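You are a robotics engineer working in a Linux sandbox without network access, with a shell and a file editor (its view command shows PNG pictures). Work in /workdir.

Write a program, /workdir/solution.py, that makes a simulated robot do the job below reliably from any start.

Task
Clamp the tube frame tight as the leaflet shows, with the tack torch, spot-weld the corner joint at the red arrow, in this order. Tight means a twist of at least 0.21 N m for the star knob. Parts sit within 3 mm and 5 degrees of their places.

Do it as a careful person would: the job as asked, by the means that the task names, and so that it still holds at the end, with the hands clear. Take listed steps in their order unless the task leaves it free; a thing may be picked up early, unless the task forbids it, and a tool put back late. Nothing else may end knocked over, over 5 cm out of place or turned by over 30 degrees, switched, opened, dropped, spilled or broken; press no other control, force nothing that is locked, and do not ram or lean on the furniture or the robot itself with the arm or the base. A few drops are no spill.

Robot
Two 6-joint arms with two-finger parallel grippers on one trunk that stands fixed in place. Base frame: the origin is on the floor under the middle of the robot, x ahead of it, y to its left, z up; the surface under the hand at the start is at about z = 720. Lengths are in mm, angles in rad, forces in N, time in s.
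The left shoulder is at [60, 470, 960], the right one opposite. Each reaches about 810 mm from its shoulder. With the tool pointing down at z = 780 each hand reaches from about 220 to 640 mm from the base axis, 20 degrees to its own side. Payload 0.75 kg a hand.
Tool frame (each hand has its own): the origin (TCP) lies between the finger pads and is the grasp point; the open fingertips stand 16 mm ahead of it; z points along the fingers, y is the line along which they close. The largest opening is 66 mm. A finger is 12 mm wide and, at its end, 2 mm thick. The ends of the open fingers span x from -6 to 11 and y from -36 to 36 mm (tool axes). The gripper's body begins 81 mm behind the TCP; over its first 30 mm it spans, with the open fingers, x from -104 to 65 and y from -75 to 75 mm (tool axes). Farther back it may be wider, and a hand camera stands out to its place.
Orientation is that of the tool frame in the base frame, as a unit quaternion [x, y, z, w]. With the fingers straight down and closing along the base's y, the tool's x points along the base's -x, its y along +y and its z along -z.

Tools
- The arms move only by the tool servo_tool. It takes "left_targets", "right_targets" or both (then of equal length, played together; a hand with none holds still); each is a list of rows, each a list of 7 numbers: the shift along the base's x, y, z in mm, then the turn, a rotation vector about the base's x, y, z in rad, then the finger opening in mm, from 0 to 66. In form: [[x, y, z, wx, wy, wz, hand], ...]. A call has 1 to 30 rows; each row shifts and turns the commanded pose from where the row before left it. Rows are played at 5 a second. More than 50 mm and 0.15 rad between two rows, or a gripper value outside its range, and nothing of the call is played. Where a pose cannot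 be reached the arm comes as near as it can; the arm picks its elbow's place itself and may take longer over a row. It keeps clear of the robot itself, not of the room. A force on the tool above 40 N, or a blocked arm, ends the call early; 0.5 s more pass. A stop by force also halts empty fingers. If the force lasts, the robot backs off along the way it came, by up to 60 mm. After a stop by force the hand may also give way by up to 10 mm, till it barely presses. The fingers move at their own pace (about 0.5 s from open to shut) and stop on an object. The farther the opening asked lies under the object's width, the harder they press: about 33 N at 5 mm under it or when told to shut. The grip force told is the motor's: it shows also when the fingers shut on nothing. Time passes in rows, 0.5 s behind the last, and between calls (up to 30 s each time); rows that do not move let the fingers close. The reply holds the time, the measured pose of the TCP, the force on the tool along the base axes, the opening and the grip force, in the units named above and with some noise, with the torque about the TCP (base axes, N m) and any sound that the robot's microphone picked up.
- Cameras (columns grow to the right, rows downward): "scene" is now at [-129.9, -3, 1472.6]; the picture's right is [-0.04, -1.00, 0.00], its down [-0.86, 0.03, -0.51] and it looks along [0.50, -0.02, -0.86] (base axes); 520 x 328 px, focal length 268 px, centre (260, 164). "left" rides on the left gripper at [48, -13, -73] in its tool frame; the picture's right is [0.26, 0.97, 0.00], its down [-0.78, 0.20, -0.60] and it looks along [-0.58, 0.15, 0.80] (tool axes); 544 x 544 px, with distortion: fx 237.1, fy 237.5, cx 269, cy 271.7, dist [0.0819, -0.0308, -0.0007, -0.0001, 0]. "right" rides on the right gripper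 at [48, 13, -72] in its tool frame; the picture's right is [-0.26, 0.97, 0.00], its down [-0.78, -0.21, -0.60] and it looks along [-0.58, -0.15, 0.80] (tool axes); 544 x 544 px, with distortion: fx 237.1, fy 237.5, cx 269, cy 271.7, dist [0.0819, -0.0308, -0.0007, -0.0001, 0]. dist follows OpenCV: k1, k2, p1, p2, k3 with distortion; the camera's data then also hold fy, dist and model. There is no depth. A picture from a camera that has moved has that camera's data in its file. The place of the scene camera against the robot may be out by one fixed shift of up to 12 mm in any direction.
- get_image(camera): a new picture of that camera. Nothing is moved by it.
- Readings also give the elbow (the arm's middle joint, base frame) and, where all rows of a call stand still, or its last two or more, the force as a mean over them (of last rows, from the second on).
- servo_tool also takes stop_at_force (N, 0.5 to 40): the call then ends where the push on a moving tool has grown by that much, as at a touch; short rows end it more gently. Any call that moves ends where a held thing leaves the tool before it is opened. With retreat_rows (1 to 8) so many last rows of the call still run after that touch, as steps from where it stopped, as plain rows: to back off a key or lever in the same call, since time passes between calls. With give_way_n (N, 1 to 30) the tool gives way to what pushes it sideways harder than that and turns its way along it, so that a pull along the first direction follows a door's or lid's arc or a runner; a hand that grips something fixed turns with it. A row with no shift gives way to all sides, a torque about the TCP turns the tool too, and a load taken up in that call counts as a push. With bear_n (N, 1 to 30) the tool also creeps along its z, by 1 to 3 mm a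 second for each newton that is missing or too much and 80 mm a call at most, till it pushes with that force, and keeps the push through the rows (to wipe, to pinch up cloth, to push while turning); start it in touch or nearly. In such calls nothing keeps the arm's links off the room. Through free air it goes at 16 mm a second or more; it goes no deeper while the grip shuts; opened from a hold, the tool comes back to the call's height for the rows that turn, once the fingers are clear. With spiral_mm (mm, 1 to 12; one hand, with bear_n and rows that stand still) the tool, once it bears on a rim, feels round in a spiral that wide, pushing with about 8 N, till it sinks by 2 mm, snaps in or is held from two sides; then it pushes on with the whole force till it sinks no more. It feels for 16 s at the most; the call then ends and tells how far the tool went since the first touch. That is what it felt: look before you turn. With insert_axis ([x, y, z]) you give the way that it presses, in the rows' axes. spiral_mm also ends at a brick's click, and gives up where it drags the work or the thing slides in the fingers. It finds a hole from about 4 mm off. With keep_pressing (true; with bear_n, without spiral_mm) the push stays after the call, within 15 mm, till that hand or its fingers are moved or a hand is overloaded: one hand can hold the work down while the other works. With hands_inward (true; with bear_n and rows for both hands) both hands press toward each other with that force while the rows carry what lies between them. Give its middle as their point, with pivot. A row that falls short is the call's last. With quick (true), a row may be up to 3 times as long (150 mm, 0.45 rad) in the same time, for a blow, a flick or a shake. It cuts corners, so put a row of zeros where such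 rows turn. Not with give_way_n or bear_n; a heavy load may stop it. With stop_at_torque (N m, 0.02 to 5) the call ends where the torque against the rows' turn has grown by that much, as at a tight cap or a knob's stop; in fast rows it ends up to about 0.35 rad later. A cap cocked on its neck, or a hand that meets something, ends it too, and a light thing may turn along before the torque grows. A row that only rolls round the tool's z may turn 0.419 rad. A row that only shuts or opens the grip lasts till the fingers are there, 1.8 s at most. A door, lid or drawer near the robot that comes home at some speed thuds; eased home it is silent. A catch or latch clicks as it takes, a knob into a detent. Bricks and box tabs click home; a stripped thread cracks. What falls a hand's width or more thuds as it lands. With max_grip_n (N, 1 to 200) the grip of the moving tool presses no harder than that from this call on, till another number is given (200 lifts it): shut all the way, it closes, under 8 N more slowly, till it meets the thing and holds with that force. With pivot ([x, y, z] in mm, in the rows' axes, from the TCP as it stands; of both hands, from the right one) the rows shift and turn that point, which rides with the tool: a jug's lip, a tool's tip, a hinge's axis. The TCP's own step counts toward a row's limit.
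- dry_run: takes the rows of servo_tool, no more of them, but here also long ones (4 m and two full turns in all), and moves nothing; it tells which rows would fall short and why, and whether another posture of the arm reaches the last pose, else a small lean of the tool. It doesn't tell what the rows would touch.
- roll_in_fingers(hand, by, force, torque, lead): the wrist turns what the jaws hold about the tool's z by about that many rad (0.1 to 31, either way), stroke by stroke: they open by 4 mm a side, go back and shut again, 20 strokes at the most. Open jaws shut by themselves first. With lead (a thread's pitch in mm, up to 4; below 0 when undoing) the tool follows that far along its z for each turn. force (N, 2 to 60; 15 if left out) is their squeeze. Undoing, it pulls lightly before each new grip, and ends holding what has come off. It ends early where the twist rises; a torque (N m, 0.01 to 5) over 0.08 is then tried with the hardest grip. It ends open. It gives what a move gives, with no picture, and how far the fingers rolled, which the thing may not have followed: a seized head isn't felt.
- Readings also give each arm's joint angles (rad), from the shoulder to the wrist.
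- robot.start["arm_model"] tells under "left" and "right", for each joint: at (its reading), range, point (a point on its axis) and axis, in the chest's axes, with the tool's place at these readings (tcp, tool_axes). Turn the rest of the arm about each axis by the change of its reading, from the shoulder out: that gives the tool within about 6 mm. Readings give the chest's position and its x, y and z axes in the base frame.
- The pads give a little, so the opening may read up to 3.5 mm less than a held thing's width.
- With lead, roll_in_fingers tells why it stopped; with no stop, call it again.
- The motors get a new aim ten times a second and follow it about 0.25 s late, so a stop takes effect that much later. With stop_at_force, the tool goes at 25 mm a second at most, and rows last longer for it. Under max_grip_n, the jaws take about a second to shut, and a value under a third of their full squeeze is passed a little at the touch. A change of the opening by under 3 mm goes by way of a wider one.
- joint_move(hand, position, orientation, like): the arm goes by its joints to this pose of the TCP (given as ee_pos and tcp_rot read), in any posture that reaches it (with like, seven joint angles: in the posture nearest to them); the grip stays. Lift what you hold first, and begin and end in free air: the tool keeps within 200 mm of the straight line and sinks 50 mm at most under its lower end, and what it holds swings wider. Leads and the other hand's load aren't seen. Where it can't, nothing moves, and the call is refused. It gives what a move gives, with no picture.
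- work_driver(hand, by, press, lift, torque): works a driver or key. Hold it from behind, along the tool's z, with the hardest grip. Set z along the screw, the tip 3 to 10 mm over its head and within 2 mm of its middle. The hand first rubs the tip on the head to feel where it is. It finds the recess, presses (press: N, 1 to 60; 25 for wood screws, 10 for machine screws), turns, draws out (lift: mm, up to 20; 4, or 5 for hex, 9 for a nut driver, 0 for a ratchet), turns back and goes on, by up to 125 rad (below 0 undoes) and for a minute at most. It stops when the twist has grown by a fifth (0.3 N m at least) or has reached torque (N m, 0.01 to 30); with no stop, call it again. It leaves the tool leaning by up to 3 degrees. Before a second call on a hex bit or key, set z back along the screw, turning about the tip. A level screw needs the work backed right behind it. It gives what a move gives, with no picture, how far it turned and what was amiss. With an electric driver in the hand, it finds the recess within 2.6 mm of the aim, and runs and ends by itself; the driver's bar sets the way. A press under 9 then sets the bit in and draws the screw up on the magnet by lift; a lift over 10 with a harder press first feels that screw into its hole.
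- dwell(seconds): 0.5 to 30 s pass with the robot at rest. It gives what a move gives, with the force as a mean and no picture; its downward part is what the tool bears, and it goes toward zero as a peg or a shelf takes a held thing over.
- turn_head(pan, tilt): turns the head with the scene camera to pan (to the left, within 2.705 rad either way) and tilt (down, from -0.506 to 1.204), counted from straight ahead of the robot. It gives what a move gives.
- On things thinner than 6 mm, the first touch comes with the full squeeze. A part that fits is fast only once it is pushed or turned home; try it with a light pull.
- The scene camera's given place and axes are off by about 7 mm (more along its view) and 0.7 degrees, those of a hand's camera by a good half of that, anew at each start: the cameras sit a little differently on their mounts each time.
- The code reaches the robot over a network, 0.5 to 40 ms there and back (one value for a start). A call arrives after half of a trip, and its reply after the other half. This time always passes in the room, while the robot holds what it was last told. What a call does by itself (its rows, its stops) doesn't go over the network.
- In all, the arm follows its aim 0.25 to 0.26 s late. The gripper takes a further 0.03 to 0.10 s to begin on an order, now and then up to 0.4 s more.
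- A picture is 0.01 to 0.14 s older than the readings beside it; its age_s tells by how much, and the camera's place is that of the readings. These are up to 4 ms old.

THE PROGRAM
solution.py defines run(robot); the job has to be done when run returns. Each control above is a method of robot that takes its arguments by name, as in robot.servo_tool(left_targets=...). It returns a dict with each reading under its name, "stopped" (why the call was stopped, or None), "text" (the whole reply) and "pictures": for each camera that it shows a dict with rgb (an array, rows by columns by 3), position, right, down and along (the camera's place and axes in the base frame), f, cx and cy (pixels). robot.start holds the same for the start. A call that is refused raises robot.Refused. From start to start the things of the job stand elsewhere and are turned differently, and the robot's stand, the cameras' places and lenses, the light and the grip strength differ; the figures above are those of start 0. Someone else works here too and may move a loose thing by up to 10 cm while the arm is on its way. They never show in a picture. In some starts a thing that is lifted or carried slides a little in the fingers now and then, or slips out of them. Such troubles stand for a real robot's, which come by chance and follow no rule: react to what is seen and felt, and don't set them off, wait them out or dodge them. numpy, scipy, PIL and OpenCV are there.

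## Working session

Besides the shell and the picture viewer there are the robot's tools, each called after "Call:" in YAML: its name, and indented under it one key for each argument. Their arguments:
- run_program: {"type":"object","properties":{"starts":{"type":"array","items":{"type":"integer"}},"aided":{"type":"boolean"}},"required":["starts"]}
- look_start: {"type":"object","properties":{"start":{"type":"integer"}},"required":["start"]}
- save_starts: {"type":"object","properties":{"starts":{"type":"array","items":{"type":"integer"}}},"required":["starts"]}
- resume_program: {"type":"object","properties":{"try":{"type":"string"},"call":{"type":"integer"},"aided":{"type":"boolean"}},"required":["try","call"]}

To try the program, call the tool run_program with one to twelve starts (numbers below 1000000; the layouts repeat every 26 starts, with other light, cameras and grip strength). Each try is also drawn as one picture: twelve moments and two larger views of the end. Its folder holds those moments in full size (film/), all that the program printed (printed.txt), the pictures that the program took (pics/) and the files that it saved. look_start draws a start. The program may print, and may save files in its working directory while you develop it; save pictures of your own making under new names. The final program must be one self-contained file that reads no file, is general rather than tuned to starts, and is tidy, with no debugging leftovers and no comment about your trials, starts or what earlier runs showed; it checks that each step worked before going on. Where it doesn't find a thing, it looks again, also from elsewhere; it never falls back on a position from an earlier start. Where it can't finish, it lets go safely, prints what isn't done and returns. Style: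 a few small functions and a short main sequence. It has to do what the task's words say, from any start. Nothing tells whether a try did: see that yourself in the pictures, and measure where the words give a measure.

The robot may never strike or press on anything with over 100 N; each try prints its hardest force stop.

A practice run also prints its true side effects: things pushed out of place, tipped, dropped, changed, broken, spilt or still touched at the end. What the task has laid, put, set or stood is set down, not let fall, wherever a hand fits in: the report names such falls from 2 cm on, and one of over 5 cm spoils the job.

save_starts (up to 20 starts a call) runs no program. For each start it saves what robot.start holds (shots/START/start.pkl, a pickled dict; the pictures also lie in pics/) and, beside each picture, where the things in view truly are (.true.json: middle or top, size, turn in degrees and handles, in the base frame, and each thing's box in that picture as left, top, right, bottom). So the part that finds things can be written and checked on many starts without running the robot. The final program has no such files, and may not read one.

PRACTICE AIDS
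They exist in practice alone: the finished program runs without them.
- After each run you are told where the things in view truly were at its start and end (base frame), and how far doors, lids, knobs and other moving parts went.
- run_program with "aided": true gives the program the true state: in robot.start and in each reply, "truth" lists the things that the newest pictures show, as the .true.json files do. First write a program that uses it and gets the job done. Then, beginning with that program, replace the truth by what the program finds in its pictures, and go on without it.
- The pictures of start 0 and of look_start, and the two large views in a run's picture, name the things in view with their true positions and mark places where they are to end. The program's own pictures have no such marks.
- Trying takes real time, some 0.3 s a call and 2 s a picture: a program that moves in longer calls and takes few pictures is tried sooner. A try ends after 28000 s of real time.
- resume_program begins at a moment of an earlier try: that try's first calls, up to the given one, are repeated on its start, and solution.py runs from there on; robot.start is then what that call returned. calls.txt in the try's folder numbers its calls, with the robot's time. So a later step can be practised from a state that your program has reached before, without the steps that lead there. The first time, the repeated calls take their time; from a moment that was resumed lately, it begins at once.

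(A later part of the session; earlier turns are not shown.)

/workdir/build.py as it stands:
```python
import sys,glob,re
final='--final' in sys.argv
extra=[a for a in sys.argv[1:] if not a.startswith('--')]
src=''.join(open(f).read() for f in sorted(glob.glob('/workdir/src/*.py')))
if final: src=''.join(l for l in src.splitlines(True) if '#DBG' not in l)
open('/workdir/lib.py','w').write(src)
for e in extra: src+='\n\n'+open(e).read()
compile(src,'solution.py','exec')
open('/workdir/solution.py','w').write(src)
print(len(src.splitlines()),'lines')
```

Call:
run_program:
  starts: [312,313,314,315,316,317,318,319,320,321,322,323]

```text
start 312: the program ran to its end; ended at 58 s after 27 calls; force stops 0; side effects: none; picture: runs/066_start312/film.png
truly, at the start (base frame, mm): long tube middle [479.0, 152.0, 730.0], turned 0.0 degrees; long tube middle [469.0, 204.0, 730.0], turned 4.0 degrees; cross tube middle [406.0, 263.0, 730.0], turned 4.0 degrees; cross tube middle [585.0, 275.0, 730.0], turned 0.0 degrees; cross tube middle [447.0, 366.0, 730.0], turned 3.0 degrees; cross tube middle [661.0, 390.0, 730.0], turned 83.0 degrees; short tube middle [334.0, -269.0, 730.0], turned 1.0 degrees; short tube middle [342.0, -353.0, 730.0], turned 107.0 degrees; short tube middle [473.0, -289.0, 730.0], turned 14.0 degrees; short tube middle [441.0, -355.0, 730.0], turned 2.0 degrees; short tube middle [663.0, -249.0, 730.0], turned 25.0 degrees; short tube middle [603.0, -348.0, 730.0], turned -128.0 degrees; clamp bar middle [434.0, 453.0, 725.0], turned 15.0 degrees; star knob middle [410.0, -424.0, 730.0], turned -166.0 degrees; star knob middle [384.0, -504.0, 730.0], turned 120.0 degrees; tack torch middle [498.0, -480.0, 800.0], turned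 -180.0 degrees
truly, at the end (base frame, mm): long tube middle [479.0, 152.0, 730.0], turned 0.0 degrees; long tube middle [469.0, 204.0, 730.0], turned 4.0 degrees; cross tube middle [406.0, 263.0, 730.0], turned 4.0 degrees; cross tube middle [585.0, 275.0, 730.0], turned 0.0 degrees; cross tube middle [447.0, 366.0, 730.0], turned 3.0 degrees; cross tube middle [661.0, 390.0, 730.0], turned 83.0 degrees; short tube middle [334.0, -269.0, 730.0], turned 1.0 degrees; short tube middle [342.0, -353.0, 730.0], turned 107.0 degrees; short tube middle [473.0, -289.0, 730.0], turned 14.0 degrees; short tube middle [441.0, -355.0, 730.0], turned 2.0 degrees; short tube middle [663.0, -249.0, 730.0], turned 25.0 degrees; short tube middle [603.0, -348.0, 730.0], turned -128.0 degrees; clamp bar middle [434.0, 453.0, 725.0], turned 15.0 degrees; star knob middle [410.0, -424.0, 730.0], turned -166.0 degrees; star knob middle [384.0, -504.0, 730.0], turned 120.0 degrees; tack torch middle [498.0, -480.0, 800.0], turned -180.0 degrees
Stopped, as the left camera does not see the jig well enough. Not done: set up, lay tubes, lay bar, tighten knobs, tack joint

start 313: the program ran to its end; ended at 1671 s after 960 calls; force stops 1, the hardest at 40 N; side effects: none; picture: runs/066_start313/film.png
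truly, at the start (base frame, mm): long tube middle [450.0, 229.0, 730.0], turned 2.0 degrees; long tube middle [428.0, 274.0, 730.0], turned 0.0 degrees; cross tube middle [337.0, 326.0, 730.0], turned 4.0 degrees; cross tube middle [610.0, 323.0, 730.0], turned -7.0 degrees; cross tube middle [348.0, 381.0, 730.0], turned 6.0 degrees; cross tube middle [535.0, 375.0, 730.0], turned 0.0 degrees; short tube middle [325.0, -265.0, 730.0], turned -20.0 degrees; short tube middle [334.0, -401.0, 730.0], turned 177.0 degrees; short tube middle [427.0, -265.0, 730.0], turned -13.0 degrees; short tube middle [336.0, -335.0, 730.0], turned 150.0 degrees; short tube middle [623.0, -135.0, 730.0], turned -10.0 degrees; short tube middle [651.0, -263.0, 730.0], turned 109.0 degrees; clamp bar middle [510.0, 449.0, 725.0], turned -7.0 degrees; star knob middle [262.0, -103.0, 730.0], turned -55.0 degrees; star knob middle [343.0, -493.0, 730.0], turned -118.0 degrees; tack torch middle [447.0, -430.0, 800.0], turned 180.0 degrees
truly, at the end (base frame, mm): long tube middle [325.0, -10.0, 742.0], turned -90.0 degrees; long tube middle [505.0, -10.0, 742.0], turned 90.0 degrees; cross tube middle [416.0, -160.0, 742.0], turned 180.0 degrees; cross tube middle [414.0, -60.0, 742.0], turned 0.0 degrees; cross tube middle [415.0, 140.0, 742.0], turned 0.0 degrees; cross tube middle [416.0, 40.0, 742.0], turned 0.0 degrees; short tube middle [450.0, -111.0, 742.0], turned -90.0 degrees; short tube middle [380.0, -9.0, 742.0], turned 90.0 degrees; short tube middle [380.0, 91.0, 742.0], turned -89.0 degrees; short tube middle [380.0, -111.0, 742.0], turned 90.0 degrees; short tube middle [450.0, 91.0, 742.0], turned 90.0 degrees; short tube middle [450.0, -11.0, 742.0], turned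 90.0 degrees; clamp bar middle [415.0, -10.0, 757.0], turned 90.0 degrees; star knob middle [415.0, 90.0, 772.0], turned 148.0 degrees; star knob middle [415.0, -110.0, 772.0], turned 88.0 degrees; tack torch middle [449.0, -431.0, 800.0], turned 180.0 degrees
Looking again: the cross tube is not where it was.
Looking again: the cross tube slipped out.
Looking again: the short tube slipped out.
Looking again: the clamp bar is not in its seat.
Looking again: the clamp bar is not in its seat.
Looking again: the clamp bar is not in its seat.
Looking again: the clamp bar is not in its seat.
The knob is tight at 0.40 N m.
The knob is tight at 0.42 N m.

start 314: the program ran to its end; ended at 1578 s after 838 calls; force stops 0; side effects: none; picture: runs/066_start314/film.png
truly, at the start (base frame, mm): long tube middle [498.0, 259.0, 730.0], turned 0.0 degrees; long tube middle [541.0, 304.0, 730.0], turned 2.0 degrees; cross tube middle [403.0, 360.0, 730.0], turned 0.0 degrees; cross tube middle [637.0, 356.0, 730.0], turned 5.0 degrees; cross tube middle [385.0, 430.0, 730.0], turned 8.0 degrees; cross tube middle [612.0, 412.0, 730.0], turned 0.0 degrees; short tube middle [347.0, -237.0, 730.0], turned -137.0 degrees; short tube middle [396.0, -395.0, 730.0], turned 87.0 degrees; short tube middle [471.0, -174.0, 730.0], turned 9.0 degrees; short tube middle [447.0, -265.0, 730.0], turned 6.0 degrees; short tube middle [671.0, -113.0, 730.0], turned 16.0 degrees; short tube middle [699.0, -190.0, 730.0], turned -18.0 degrees; clamp bar middle [488.0, 536.0, 725.0], turned 162.0 degrees; star knob middle [660.0, -257.0, 730.0], turned 4.0 degrees; star knob middle [604.0, -288.0, 730.0], turned 144.0 degrees; tack torch middle [497.0, -380.0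, 800.0], turned 180.0 degrees
truly, at the end (base frame, mm): long tube middle [375.0, 40.0, 742.0], turned -90.0 degrees; long tube middle [555.0, 40.0, 742.0], turned -90.0 degrees; cross tube middle [466.0, -110.0, 742.0], turned -180.0 degrees; cross tube middle [466.0, 190.0, 742.0], turned -180.0 degrees; cross tube middle [466.0, -10.0, 742.0], turned 180.0 degrees; cross tube middle [465.0, 90.0, 742.0], turned 0.0 degrees; short tube middle [430.0, -61.0, 742.0], turned 90.0 degrees; short tube middle [430.0, 40.0, 742.0], turned 90.0 degrees; short tube middle [430.0, 141.0, 742.0], turned -90.0 degrees; short tube middle [500.0, -61.0, 742.0], turned -90.0 degrees; short tube middle [500.0, 141.0, 742.0], turned -90.0 degrees; short tube middle [500.0, 40.0, 742.0], turned 90.0 degrees; clamp bar middle [464.0, 41.0, 757.0], turned -90.0 degrees; star knob middle [465.0, 140.0, 772.0], turned 166.0 degrees; star knob middle [465.0, -60.0, 772.0], turned -93.0 degrees; tack torch middle [498.0, -380.0, 800.0], turned -180.0 degrees
Looking again: the cross tube is not where it was.
The knob is tight at 0.40 N m.
The knob is tight at 0.37 N m.

start 315: the program ran to its end; ended at 1523 s after 843 calls; force stops 0; side effects: none; picture: runs/066_start315/film.png
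truly, at the start (base frame, mm): long tube middle [440.0, 219.0, 730.0], turned -176.0 degrees; long tube middle [504.0, 281.0, 730.0], turned 3.0 degrees; cross tube middle [396.0, 327.0, 730.0], turned 1.0 degrees; cross tube middle [585.0, 325.0, 730.0], turned 0.0 degrees; cross tube middle [408.0, 395.0, 730.0], turned -11.0 degrees; cross tube middle [621.0, 384.0, 730.0], turned -16.0 degrees; short tube middle [345.0, -224.0, 730.0], turned -9.0 degrees; short tube middle [351.0, -279.0, 730.0], turned 5.0 degrees; short tube middle [478.0, -248.0, 730.0], turned -167.0 degrees; short tube middle [455.0, -306.0, 730.0], turned -4.0 degrees; short tube middle [654.0, -238.0, 730.0], turned 15.0 degrees; short tube middle [608.0, -362.0, 730.0], turned -103.0 degrees; clamp bar middle [517.0, 487.0, 725.0], turned 14.0 degrees; star knob middle [414.0, -394.0, 730.0], turned -14.0 degrees; star knob middle [543.0, -320.0, 730.0], turned 67.0 degrees; tack torch middle [498.0, -430.0, 800.0], turned -180.0 degrees
truly, at the end (base frame, mm): long tube middle [375.0, -10.0, 742.0], turned 90.0 degrees; long tube middle [555.0, -10.0, 742.0], turned -90.0 degrees; cross tube middle [465.0, -160.0, 742.0], turned -180.0 degrees; cross tube middle [464.0, 141.0, 742.0], turned 0.0 degrees; cross tube middle [466.0, -60.0, 742.0], turned 180.0 degrees; cross tube middle [466.0, 41.0, 742.0], turned 0.0 degrees; short tube middle [430.0, 90.0, 742.0], turned -90.0 degrees; short tube middle [430.0, -111.0, 742.0], turned -90.0 degrees; short tube middle [500.0, 91.0, 742.0], turned -90.0 degrees; short tube middle [500.0, -9.0, 742.0], turned -90.0 degrees; short tube middle [500.0, -111.0, 742.0], turned 90.0 degrees; short tube middle [430.0, -9.0, 742.0],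 turned 90.0 degrees; clamp bar middle [465.0, -10.0, 757.0], turned 90.0 degrees; star knob middle [465.0, -110.0, 772.0], turned -112.0 degrees; star knob middle [465.0, 90.0, 772.0], turned 43.0 degrees; tack torch middle [498.0, -430.0, 800.0], turned -180.0 degrees
Looking again: the cross tube slipped out.
Looking again: the cross tube slipped out.
The knob is tight at 0.37 N m.
The knob is tight at 0.39 N m.

start 316: the program ran to its end; ended at 1552 s after 855 calls; force stops 0; side effects: none; picture: runs/066_start316/film.png
truly, at the start (base frame, mm): long tube middle [507.0, 211.0, 730.0], turned 177.0 degrees; long tube middle [446.0, 259.0, 730.0], turned -1.0 degrees; cross tube middle [239.0, 291.0, 730.0], turned 92.0 degrees; cross tube middle [507.0, 326.0, 730.0], turned 1.0 degrees; cross tube middle [359.0, 390.0, 730.0], turned 10.0 degrees; cross tube middle [566.0, 403.0, 730.0], turned 6.0 degrees; short tube middle [287.0, -213.0, 730.0], turned 0.0 degrees; short tube middle [394.0, -343.0, 730.0], turned 10.0 degrees; short tube middle [415.0, -225.0, 730.0], turned 24.0 degrees; short tube middle [359.0, -290.0, 730.0], turned 12.0 degrees; short tube middle [658.0, -126.0, 730.0], turned -22.0 degrees; short tube middle [524.0, -323.0, 730.0], turned 73.0 degrees; clamp bar middle [510.0, 515.0, 725.0], turned 16.0 degrees; star knob middle [357.0, -410.0, 730.0], turned 179.0 degrees; tack torch middle [447.0, -430.0, 800.0], turned 180.0 degrees; frame jig middle [415.0, -10.0, 746.0], turned -90.0 degrees
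truly, at the end (base frame, mm): long tube middle [325.0, -10.0, 742.0], turned 90.0 degrees; long tube middle [505.0, -10.0, 742.0], turned 90.0 degrees; cross tube middle [416.0, 140.0, 742.0], turned -180.0 degrees; cross tube middle [416.0, -160.0, 742.0], turned -180.0 degrees; cross tube middle [415.0, -60.0, 742.0], turned -180.0 degrees; cross tube middle [416.0, 40.0, 742.0], turned 0.0 degrees; short tube middle [380.0, 90.0, 742.0], turned 90.0 degrees; short tube middle [380.0, -11.0, 742.0], turned 90.0 degrees; short tube middle [450.0, -111.0, 742.0], turned 90.0 degrees; short tube middle [380.0, -111.0, 742.0], turned 90.0 degrees; short tube middle [450.0, 90.0, 742.0], turned -90.0 degrees; short tube middle [450.0, -10.0, 742.0], turned -90.0 degrees; clamp bar middle [415.0, -10.0, 757.0], turned 90.0 degrees; star knob middle [415.0, 90.0, 772.0], turned 169.0 degrees; star knob middle [415.0, -110.0, 772.0], turned -20.0 degrees; tack torch middle [446.0, -430.0, 800.0], turned -180.0 degrees
Looking again: the long tube is not in its seat.
The knob is tight at 0.38 N m.
The knob is tight at 0.36 N m.

start 317: the program ran to its end; ended at 1482 s after 828 calls; force stops 1, the hardest at 40 N; side effects: none; picture: runs/066_start317/film.png
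truly, at the start (base frame, mm): long tube middle [535.0, 204.0, 730.0], turned -1.0 degrees; long tube middle [503.0, 251.0, 730.0], turned -1.0 degrees; cross tube middle [399.0, 299.0, 730.0], turned 0.0 degrees; cross tube middle [596.0, 293.0, 730.0], turned -1.0 degrees; cross tube middle [390.0, 346.0, 730.0], turned 2.0 degrees; cross tube middle [595.0, 384.0, 730.0], turned -172.0 degrees; short tube middle [373.0, -240.0, 730.0], turned 17.0 degrees; short tube middle [351.0, -313.0, 730.0], turned -4.0 degrees; short tube middle [477.0, -229.0, 730.0], turned -10.0 degrees; short tube middle [498.0, -299.0, 730.0], turned 6.0 degrees; short tube middle [641.0, -142.0, 730.0], turned -13.0 degrees; short tube middle [575.0, -332.0, 730.0], turned -93.0 degrees; clamp bar middle [469.0, 489.0, 725.0], turned 159.0 degrees; star knob middle [356.0, -400.0, 730.0], turned 38.0 degrees; star knob middle [474.0, -352.0, 730.0], turned 93.0 degrees; tack torch middle [497.0, -430.0, 800.0], turned 180.0 degrees
truly, at the end (base frame, mm): long tube middle [375.0, -10.0, 742.0], turned -90.0 degrees; long tube middle [555.0, -10.0, 742.0], turned -90.0 degrees; cross tube middle [465.0, -160.0, 742.0], turned -180.0 degrees; cross tube middle [466.0, 140.0, 742.0], turned 0.0 degrees; cross tube middle [465.0, -60.0, 742.0], turned 180.0 degrees; cross tube middle [465.0, 40.0, 742.0], turned -180.0 degrees; short tube middle [500.0, -111.0, 742.0], turned -90.0 degrees; short tube middle [430.0, -10.0, 742.0], turned -90.0 degrees; short tube middle [430.0, 91.0, 742.0], turned -90.0 degrees; short tube middle [430.0, -111.0, 742.0], turned -90.0 degrees; short tube middle [500.0, 91.0, 742.0], turned -90.0 degrees; short tube middle [500.0, -9.0, 742.0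], turned 90.0 degrees; clamp bar middle [465.0, -10.0, 757.0], turned -90.0 degrees; star knob middle [465.0, -110.0, 772.0], turned 52.0 degrees; star knob middle [465.0, 90.0, 772.0], turned -92.0 degrees; tack torch middle [498.0, -431.0, 800.0], turned 180.0 degrees
Looking again: the long tube is not where it was.
The knob is tight at 0.41 N m.
The knob is tight at 0.34 N m.

start 318: the program ran to its end; ended at 1444 s after 805 calls; force stops 1, the hardest at 40 N; side effects: none; picture: runs/066_start318/film.png
truly, at the start (base frame, mm): long tube middle [503.0, 176.0, 730.0], turned 4.0 degrees; long tube middle [492.0, 228.0, 730.0], turned 2.0 degrees; cross tube middle [371.0, 286.0, 730.0], turned 0.0 degrees; cross tube middle [573.0, 275.0, 730.0], turned -2.0 degrees; cross tube middle [401.0, 348.0, 730.0], turned -7.0 degrees; cross tube middle [585.0, 325.0, 730.0], turned 0.0 degrees; short tube middle [316.0, -281.0, 730.0], turned -16.0 degrees; short tube middle [397.0, -375.0, 730.0], turned 18.0 degrees; short tube middle [471.0, -262.0, 730.0], turned -1.0 degrees; short tube middle [493.0, -373.0, 730.0], turned -94.0 degrees; short tube middle [689.0, -179.0, 730.0], turned -2.0 degrees; short tube middle [674.0, -332.0, 730.0], turned -147.0 degrees; clamp bar middle [474.0, 406.0, 725.0], turned 3.0 degrees; star knob middle [355.0, -474.0, 730.0], turned 170.0 degrees; star knob middle [396.0, -277.0, 730.0], turned 164.0 degrees; tack torch middle [497.0, -480.0, 800.0], turned 180.0 degrees
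truly, at the end (base frame, mm): long tube middle [375.0, -60.0, 742.0], turned 90.0 degrees; long tube middle [555.0, -60.0, 742.0], turned -90.0 degrees; cross tube middle [465.0, 90.0, 742.0], turned 0.0 degrees; cross tube middle [465.0, -210.0, 742.0], turned -180.0 degrees; cross tube middle [466.0, -10.0, 742.0], turned 180.0 degrees; cross tube middle [466.0, -110.0, 742.0], turned 180.0 degrees; short tube middle [430.0, -160.0, 742.0], turned 90.0 degrees; short tube middle [430.0, -59.0, 742.0], turned 90.0 degrees; short tube middle [430.0, 41.0, 742.0], turned -90.0 degrees; short tube middle [500.0, -160.0, 742.0], turned 90.0 degrees; short tube middle [500.0, 41.0, 742.0], turned 90.0 degrees; short tube middle [500.0, -60.0, 742.0], turned -90.0 degrees; clamp bar middle [464.0, -60.0, 757.0], turned 90.0 degrees; star knob middle [465.0, -160.0, 772.0], turned -127.0 degrees; star knob middle [465.0, 40.0, 772.0], turned 136.0 degrees; tack torch middle [498.0, -481.0, 800.0], turned 180.0 degrees
The knob is tight at 0.38 N m.
The knob is tight at 0.30 N m.

start 319: the program ran to its end; ended at 1670 s after 885 calls; force stops 2, the hardest at 40 N; side effects: none; picture: runs/066_start319/film.png
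truly, at the start (base frame, mm): long tube middle [600.0, 210.0, 730.0], turned -173.0 degrees; long tube middle [548.0, 280.0, 730.0], turned 2.0 degrees; cross tube middle [421.0, 336.0, 730.0], turned -2.0 degrees; cross tube middle [621.0, 335.0, 730.0], turned 3.0 degrees; cross tube middle [427.0, 394.0, 730.0], turned -2.0 degrees; cross tube middle [650.0, 377.0, 730.0], turned -1.0 degrees; short tube middle [386.0, -216.0, 730.0], turned -4.0 degrees; short tube middle [427.0, -274.0, 730.0], turned -9.0 degrees; short tube middle [533.0, -259.0, 730.0], turned 175.0 degrees; short tube middle [490.0, -339.0, 730.0], turned 152.0 degrees; short tube middle [684.0, -232.0, 730.0], turned -28.0 degrees; short tube middle [639.0, -333.0, 730.0], turned -28.0 degrees; clamp bar middle [589.0, 503.0, 725.0], turned -157.0 degrees; star knob middle [454.0, -415.0, 730.0], turned -165.0 degrees; star knob middle [384.0, -366.0, 730.0], turned -161.0 degrees; tack torch middle [547.0, -430.0, 800.0], turned 180.0 degrees
truly, at the end (base frame, mm): long tube middle [425.0, -10.0, 742.0], turned 90.0 degrees; long tube middle [605.0, -10.0, 742.0], turned -90.0 degrees; cross tube middle [515.0, -160.0, 742.0], turned -180.0 degrees; cross tube middle [515.0, 140.0, 742.0], turned 0.0 degrees; cross tube middle [515.0, 40.0, 742.0], turned 0.0 degrees; cross tube middle [516.0, -60.0, 742.0], turned 0.0 degrees; short tube middle [480.0, 90.0, 742.0], turned -90.0 degrees; short tube middle [480.0, -111.0, 742.0], turned -90.0 degrees; short tube middle [550.0, -111.0, 742.0], turned -90.0 degrees; short tube middle [480.0, -9.0, 742.0], turned -90.0 degrees; short tube middle [550.0, 90.0, 742.0], turned -90.0 degrees; short tube middle [550.0, -10.0, 742.0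], turned 90.0 degrees; clamp bar middle [515.0, -11.0, 757.0], turned 90.0 degrees; star knob middle [515.0, -110.0, 772.0], turned 53.0 degrees; star knob middle [515.0, 90.0, 772.0], turned -106.0 degrees; tack torch middle [549.0, -430.0, 800.0], turned -180.0 degrees
Looking again: the cross tube is not where it was.
The knob is tight at 0.39 N m.
The knob is tight at 0.38 N m.

start 320: the program ran to its end; ended at 1457 s after 812 calls; force stops 0; side effects: none; picture: runs/066_start320/film.png
truly, at the start (base frame, mm): long tube middle [499.0, 199.0, 730.0], turned 2.0 degrees; long tube middle [415.0, 284.0, 730.0], turned -2.0 degrees; cross tube middle [359.0, 330.0, 730.0], turned 2.0 degrees; cross tube middle [535.0, 325.0, 730.0], turned 0.0 degrees; cross tube middle [332.0, 388.0, 730.0], turned 7.0 degrees; cross tube middle [553.0, 372.0, 730.0], turned -8.0 degrees; short tube middle [260.0, -243.0, 730.0], turned -106.0 degrees; short tube middle [335.0, -386.0, 730.0], turned -87.0 degrees; short tube middle [408.0, -219.0, 730.0], turned 1.0 degrees; short tube middle [447.0, -307.0, 730.0], turned -78.0 degrees; short tube middle [607.0, -154.0, 730.0], turned 4.0 degrees; short tube middle [591.0, -358.0, 730.0], turned 11.0 degrees; clamp bar middle [433.0, 451.0, 725.0], turned 5.0 degrees; star knob middle [346.0, -289.0, 730.0], turned 18.0 degrees; star knob middle [451.0, -510.0, 730.0], turned -155.0 degrees; tack torch middle [448.0, -430.0, 800.0], turned -180.0 degrees
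truly, at the end (base frame, mm): long tube middle [325.0, -10.0, 742.0], turned -90.0 degrees; long tube middle [505.0, -9.0, 742.0], turned 90.0 degrees; cross tube middle [415.0, -160.0, 742.0], turned -180.0 degrees; cross tube middle [416.0, 141.0, 742.0], turned 0.0 degrees; cross tube middle [416.0, 41.0, 742.0], turned 0.0 degrees; cross tube middle [416.0, -60.0, 742.0], turned 0.0 degrees; short tube middle [380.0, -111.0, 742.0], turned -90.0 degrees; short tube middle [380.0, -9.0, 742.0], turned 90.0 degrees; short tube middle [380.0, 91.0, 742.0], turned 90.0 degrees; short tube middle [450.0, -111.0, 742.0], turned 90.0 degrees; short tube middle [450.0, 91.0, 742.0], turned 90.0 degrees; short tube middle [450.0, -10.0, 742.0], turned -90.0 degrees; clamp bar middle [414.0, -9.0, 757.0], turned 90.0 degrees; star knob middle [415.0, 90.0, 772.0], turned -23.0 degrees; star knob middle [415.0, -110.0, 772.0], turned 57.0 degrees; tack torch middle [449.0, -430.0, 800.0], turned 180.0 degrees
The knob is tight at 0.36 N m.
Looking again: the fingers did not get down to the star knob.
The knob is tight at 0.31 N m.

start 321: the program ran to its end; ended at 1752 s after 944 calls; force stops 1, the hardest at 40 N; side effects: none; picture: runs/066_start321/film.png
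truly, at the start (base frame, mm): long tube middle [508.0, 164.0, 730.0], turned 1.0 degrees; long tube middle [533.0, 214.0, 730.0], turned -3.0 degrees; cross tube middle [429.0, 267.0, 730.0], turned 3.0 degrees; cross tube middle [658.0, 269.0, 730.0], turned 0.0 degrees; cross tube middle [446.0, 329.0, 730.0], turned -4.0 degrees; cross tube middle [634.0, 329.0, 730.0], turned 11.0 degrees; short tube middle [354.0, -167.0, 730.0], turned 86.0 degrees; short tube middle [410.0, -345.0, 730.0], turned 0.0 degrees; short tube middle [533.0, -293.0, 730.0], turned 0.0 degrees; short tube middle [442.0, -408.0, 730.0], turned 52.0 degrees; short tube middle [693.0, -269.0, 730.0], turned 22.0 degrees; short tube middle [621.0, -386.0, 730.0], turned 7.0 degrees; clamp bar middle [587.0, 415.0, 725.0], turned 9.0 degrees; star knob middle [521.0, -372.0, 730.0], turned -69.0 degrees; star knob middle [462.0, -492.0, 730.0], turned -112.0 degrees; tack torch middle [547.0, -480.0, 800.0], turned 180.0 degrees
truly, at the end (base frame, mm): long tube middle [425.0, -60.0, 742.0], turned -90.0 degrees; long tube middle [605.0, -60.0, 742.0], turned 90.0 degrees; cross tube middle [515.0, -210.0, 742.0], turned -180.0 degrees; cross tube middle [515.0, 90.0, 742.0], turned 0.0 degrees; cross tube middle [516.0, -110.0, 742.0], turned -180.0 degrees; cross tube middle [516.0, -10.0, 742.0], turned 0.0 degrees; short tube middle [550.0, 40.0, 742.0], turned -90.0 degrees; short tube middle [480.0, -161.0, 742.0], turned -90.0 degrees; short tube middle [480.0, 41.0, 742.0], turned 90.0 degrees; short tube middle [480.0, -59.0, 742.0], turned -90.0 degrees; short tube middle [550.0, -161.0, 742.0], turned 90.0 degrees; short tube middle [550.0, -60.0, 742.0], turned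 90.0 degrees; clamp bar middle [515.0, -60.0, 757.0], turned -90.0 degrees; star knob middle [515.0, 40.0, 772.0], turned 61.0 degrees; star knob middle [515.0, -160.0, 772.0], turned -126.0 degrees; tack torch middle [547.0, -480.0, 800.0], turned -180.0 degrees
Looking again: the short tube slipped out.
Looking again: the fingers missed the clamp bar.
Looking again: the clamp bar slipped out.
The knob is tight at 0.36 N m.
The knob is tight at 0.48 N m.

start 322: the program ran to its end; ended at 1425 s after 797 calls; force stops 0; side effects: none; picture: runs/066_start322/film.png
truly, at the start (base frame, mm): long tube middle [489.0, 234.0, 730.0], turned -2.0 degrees; long tube middle [485.0, 275.0, 730.0], turned 0.0 degrees; cross tube middle [409.0, 315.0, 730.0], turned -2.0 degrees; cross tube middle [585.0, 325.0, 730.0], turned 0.0 degrees; cross tube middle [399.0, 370.0, 730.0], turned 10.0 degrees; cross tube middle [532.0, 428.0, 730.0], turned -3.0 degrees; short tube middle [346.0, -223.0, 730.0], turned 4.0 degrees; short tube middle [344.0, -315.0, 730.0], turned -17.0 degrees; short tube middle [454.0, -220.0, 730.0], turned -8.0 degrees; short tube middle [477.0, -276.0, 730.0], turned -9.0 degrees; short tube middle [590.0, -241.0, 730.0], turned -27.0 degrees; short tube middle [650.0, -373.0, 730.0], turned 66.0 degrees; clamp bar middle [472.0, 516.0, 725.0], turned -167.0 degrees; star knob middle [551.0, -354.0, 730.0], turned -69.0 degrees; star knob middle [306.0, -7.0, 730.0], turned -18.0 degrees; tack torch middle [497.0, -430.0, 800.0], turned 180.0 degrees
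truly, at the end (base frame, mm): long tube middle [375.0, -10.0, 742.0], turned -90.0 degrees; long tube middle [555.0, -10.0, 742.0], turned -90.0 degrees; cross tube middle [465.0, -160.0, 742.0], turned -180.0 degrees; cross tube middle [466.0, 140.0, 742.0], turned 0.0 degrees; cross tube middle [465.0, -60.0, 742.0], turned -180.0 degrees; cross tube middle [464.0, 40.0, 742.0], turned 0.0 degrees; short tube middle [430.0, 91.0, 742.0], turned -90.0 degrees; short tube middle [500.0, -9.0, 742.0], turned -90.0 degrees; short tube middle [500.0, 90.0, 742.0], turned 90.0 degrees; short tube middle [430.0, -111.0, 742.0], turned -90.0 degrees; short tube middle [500.0, -111.0, 742.0], turned 90.0 degrees; short tube middle [430.0, -9.0, 742.0], turned -90.0 degrees; clamp bar middle [465.0, -11.0, 757.0], turned -90.0 degrees; star knob middle [465.0, -110.0, 772.0], turned -6.0 degrees; star knob middle [465.0, 90.0, 772.0], turned -46.0 degrees; tack torch middle [499.0, -430.0, 800.0], turned -180.0 degrees
The knob is tight at 0.40 N m.
The knob is tight at 0.39 N m.

start 323: the program ran to its end; ended at 1191 s after 707 calls; force stops 12, the hardest at 45 N; side effects: none; picture: runs/066_start323/film.png
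truly, at the start (base frame, mm): long tube middle [515.0, 222.0, 730.0], turned 179.0 degrees; long tube middle [439.0, 288.0, 730.0], turned -1.0 degrees; cross tube middle [329.0, 325.0, 730.0], turned 0.0 degrees; cross tube middle [575.0, 329.0, 730.0], turned -1.0 degrees; cross tube middle [346.0, 384.0, 730.0], turned 4.0 degrees; cross tube middle [594.0, 385.0, 730.0], turned 2.0 degrees; short tube middle [310.0, -250.0, 730.0], turned 135.0 degrees; short tube middle [308.0, -362.0, 730.0], turned -170.0 degrees; short tube middle [416.0, -245.0, 730.0], turned 3.0 degrees; short tube middle [417.0, -306.0, 730.0], turned -10.0 degrees; short tube middle [610.0, -105.0, 730.0], turned -3.0 degrees; short tube middle [586.0, -219.0, 730.0], turned 100.0 degrees; clamp bar middle [470.0, 476.0, 725.0], turned 7.0 degrees; star knob middle [416.0, -378.0, 730.0], turned 30.0 degrees; star knob middle [343.0, -426.0, 730.0], turned 106.0 degrees; tack torch middle [447.0, -430.0, 800.0], turned 180.0 degrees
truly, at the end (base frame, mm): long tube middle [325.0, -10.0, 742.0], turned 90.0 degrees; long tube middle [505.0, -10.0, 742.0], turned 90.0 degrees; cross tube middle [416.0, -160.0, 742.0], turned -180.0 degrees; cross tube middle [416.0, 140.0, 742.0], turned 0.0 degrees; cross tube middle [416.0, -60.0, 742.0], turned -180.0 degrees; cross tube middle [416.0, 40.0, 742.0], turned -180.0 degrees; short tube middle [380.0, -111.0, 742.0], turned -90.0 degrees; short tube middle [380.0, -9.0, 742.0], turned -90.0 degrees; short tube middle [380.0, 91.0, 742.0], turned -90.0 degrees; short tube middle [450.0, -10.0, 742.0], turned -90.0 degrees; short tube middle [450.0, 90.0, 742.0], turned 90.0 degrees; short tube middle [450.0, -111.0, 742.0],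 turned 90.0 degrees; clamp bar middle [415.0, -11.0, 757.0], turned 90.0 degrees; star knob middle [415.0, 90.0, 772.0], turned 111.0 degrees; star knob middle [355.0, -425.0, 730.0], turned 120.0 degrees; tack torch middle [447.0, -431.0, 800.0], turned -179.0 degrees
Looking again: the cross tube is not where it was.
The knob is tight at 0.29 N m.
Stopped, as the right arm is blocked. Not done: tighten knobs, tack joint
```

```bash
cd /workdir; ls runs/066_start312/pics | grep png | tr '\n' ' '; python3 tmp/fin.py 066_start312 $(ls runs/066_start312/pics | grep "left.png" | sed 's/_.*//' | tail -9); ls runs/066_start323; tail -32 runs/066_start323/calls.txt | tr '\n' ';'; ls runs/066_start323/pics | grep png | tail -12 | tr '\n' ' '
```

```text
000_left.png 000_right.png 000_scene.png 003_scene.png 004_scene.png 007_left.png 009_left.png 012_left.png 014_left.png 017_left.png 019_left.png 022_left.png 026_left.png 029_left.png 031_left.png calls.txt
film
film.png
pics
printed.txt
solution.py
676 1143.5 s get_image;677 1145.6 s servo_tool;678 1145.7 s get_image;679 1147.3 s servo_tool;680 1148.7 s servo_tool;681 1150.2 s servo_tool;682 1151.8 s servo_tool;683 1153.2 s servo_tool;684 1154.9 s servo_tool;685 1156.2 s servo_tool;686 1157.3 s servo_tool;687 1159.0 s servo_tool;688 1159.8 s joint_move;689 1161.7 s servo_tool;690 1161.8 s get_image;691 1163.9 s servo_tool;692 1164.0 s get_image;693 1165.6 s servo_tool;694 1167.0 s servo_tool;695 1168.5 s servo_tool;696 1170.1 s servo_tool;697 1171.4 s servo_tool;698 1173.0 s servo_tool;699 1174.8 s servo_tool;700 1176.8 s servo_tool;701 1177.6 s servo_tool;702 1178.8 s servo_tool;703 1181.2 s servo_tool;704 1182.9 s servo_tool;705 1183.6 s joint_move;706 1190.3 s servo_tool;707 1191.0 s servo_tool;653_left.png 689_right.png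 692_right.png 697_right.png 699_right.png 701_right.png 716_right.png 718_right.png 730_right.png 732_right.png 745_right.png 747_right.png 
```

View /workdir/tmp/a.png

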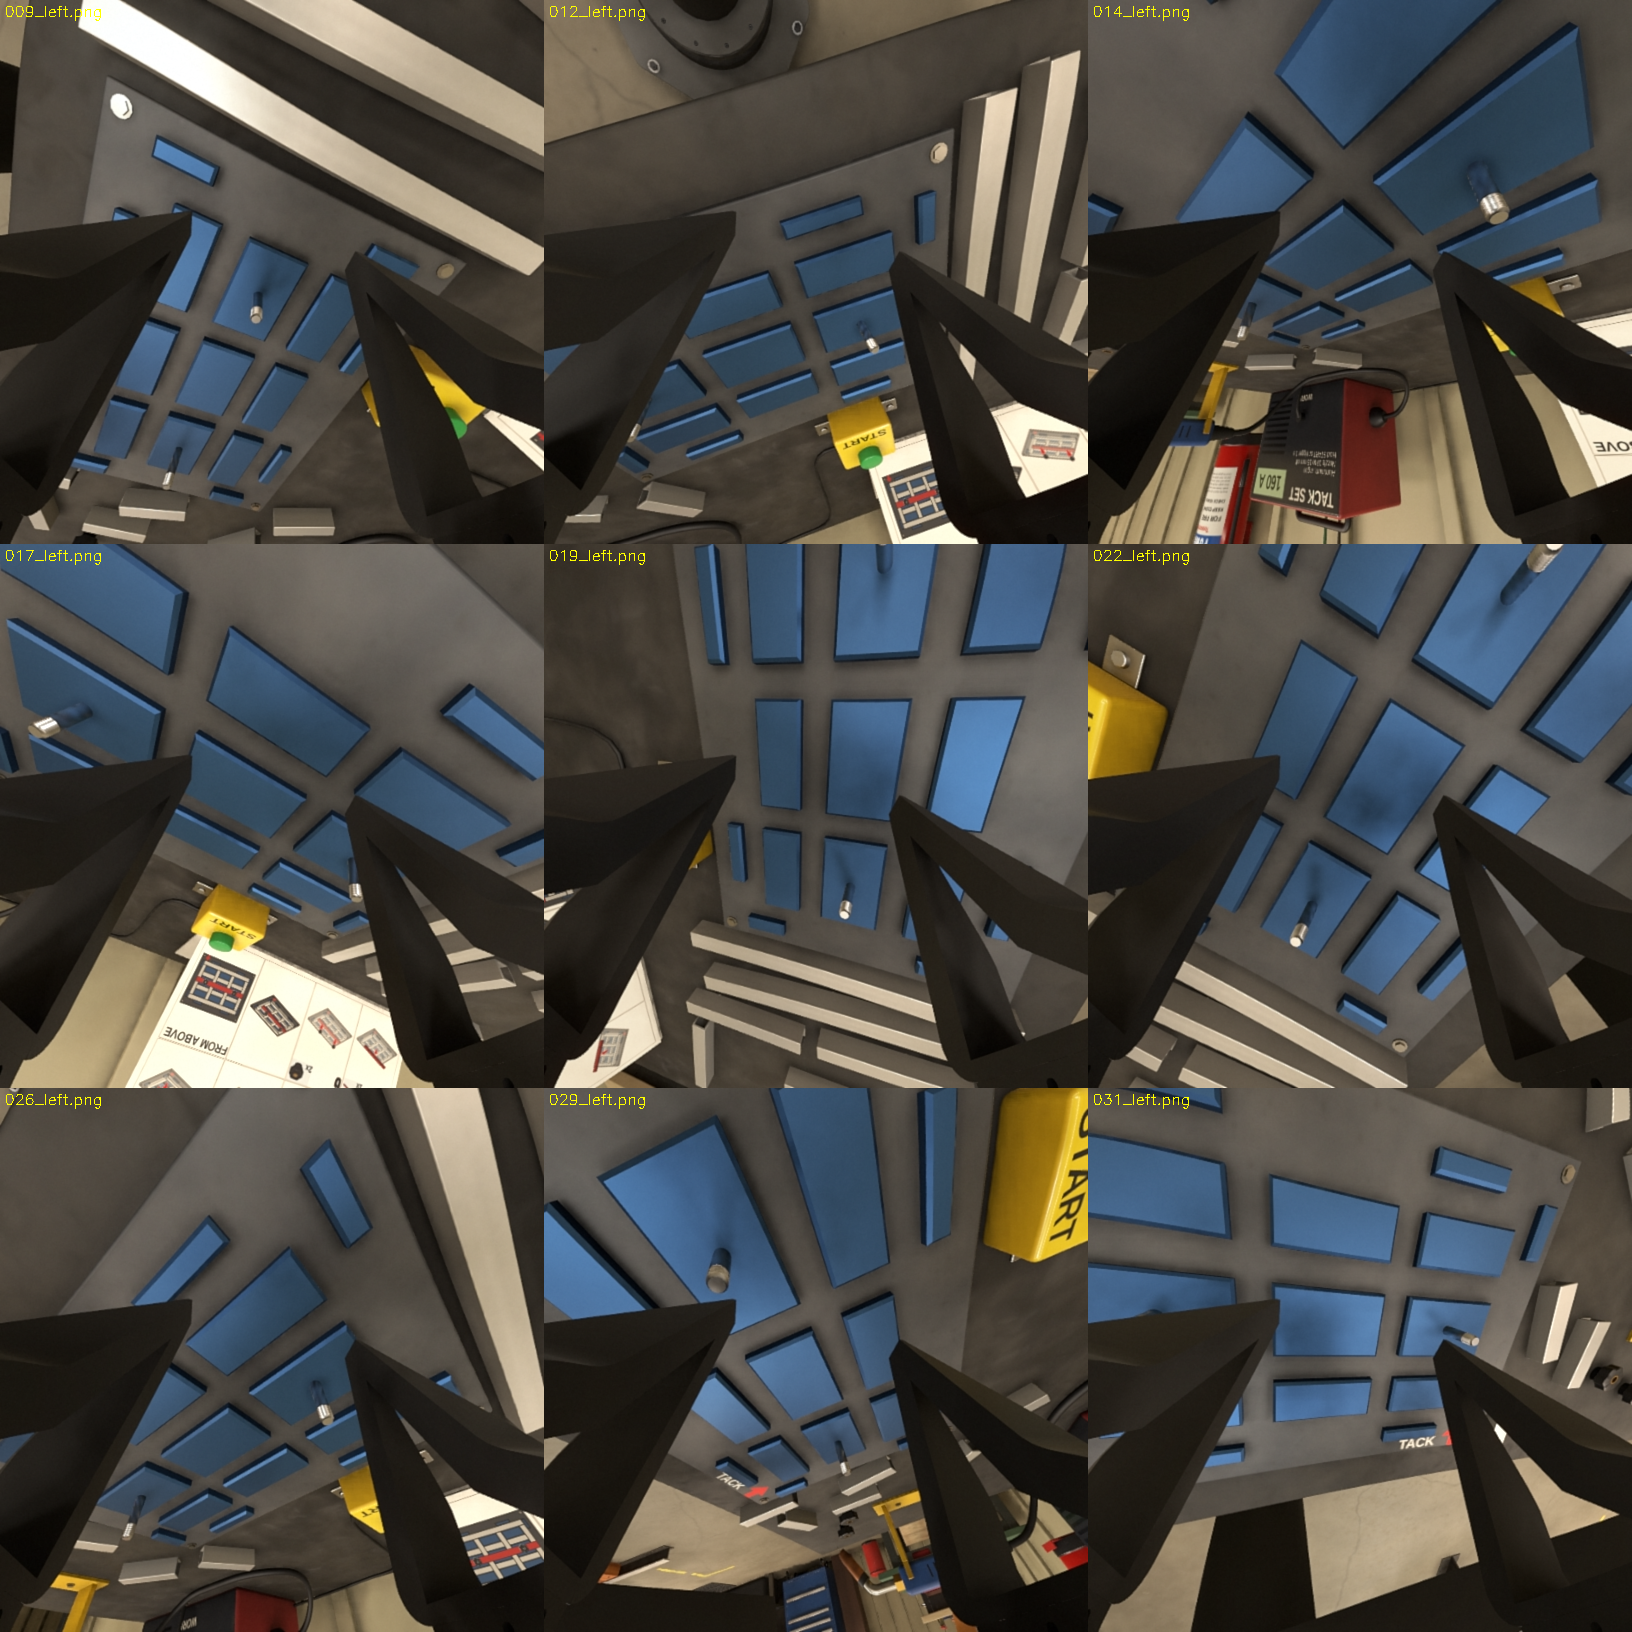

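Call:
save_starts:
  starts: [312]

```text
shots/312: start.pkl, pics/000_scene.true.json, pics/000_right.true.json, pics/000_left.true.json
```

```bash
cd /workdir; python3 build.py; cat ld.py | head -30; cat runs/066_start312/pics/007_left.json; python3 tmp/fin.py 066_start323 689 692 697 699 701 716 718 730 747
```

```text
1932 lines
import sys,json,pickle,glob,os; sys.path.insert(0,'/workdir')
from lib import *
np.set_printoptions(precision=2,suppress=True,linewidth=200)
_c={}
def picfile(run,n):
    if run not in _c:
        log,_=pickle.load(open(run+'/log.pkl','rb'))
        fs=sorted((f for f in glob.glob(run+'/pics/*.png') if not os.path.basename(f).startswith('000')),key=lambda f:int(os.path.basename(f).split('_')[0]))
        ns=[l[0] for l in log if l[1]=='get_image']
        _c[run]=dict(zip(ns,fs[len(fs)-len(ns):]))
    return _c[run][n][:-4]
def load(run,n,cam=None):
    f=picfile(run,n)
    d=json.load(open(f+'.json')); d['rgb']=cv2.imread(f+'.png')[...,::-1]
    return Picture(d,gains(f))
def gains(f):
    g=os.path.dirname(f)+'/000_'+f.split('_')[-1]+'.png'
    return white_balance({'rgb':cv2.imread(g)[...,::-1]}) if os.path.exists(g) else 1
def save(f,im): cv2.imwrite('/workdir/tmp/'+f,np.ascontiguousarray(np.clip(im,0,255).astype(np.uint8)[...,::-1]))
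def ortho(pic,pose,x0,x1,y0,y1,res,gamma=1.0,step=10):
    """image of the plane z=0 of pose; x to the right, y up; grid"""
    X,Y=np.meshgrid(np.arange(x0,x1,res),np.arange(y1,y0,-res))
    uv=pic.project(apply(pose,np.stack([X,Y,0*X],-1).reshape(-1,3))).reshape(*X.shape,2).astype(np.float32)
    im=cv2.remap(pic.rgb,uv,None,cv2.INTER_CUBIC); im=(255*(np.clip(im,0,255)/255)**gamma).astype(np.uint8)
    ov=im.copy()
    for x in range(int(np.ceil(x0/step))*step,int(x1),step):
        u=int(round((x-x0)/res)); cv2.line(ov,(u,0),(u,im.shape[0]),(0,255,0) if x%50 else (255,0,255),1)
    for y in range(int(np.ceil(y0/step))*step,int(y1),step):
        v=int(round((y1-y)/res)); cv2.line(ov,(0,v),(im.shape[1],v),(0,255,0) if y%50 else (255,0,255),1)
    im=cv2.addWeighted(im,.75,ov,.25,0)
{"position": [325.5, 110.1, 992.2], "right": [0.5997, 0.8002, -0.002], "down": [0.6418, -0.4794, 0.5986], "along": [0.478, -0.3602, -0.801], "f": 237.1, "cx": 269.0, "cy": 271.7, "fy": 237.5, "dist": [0.0819, -0.0308, -0.0007, -0.0001, 0], "model": "radial", "age_s": 0.038}
```

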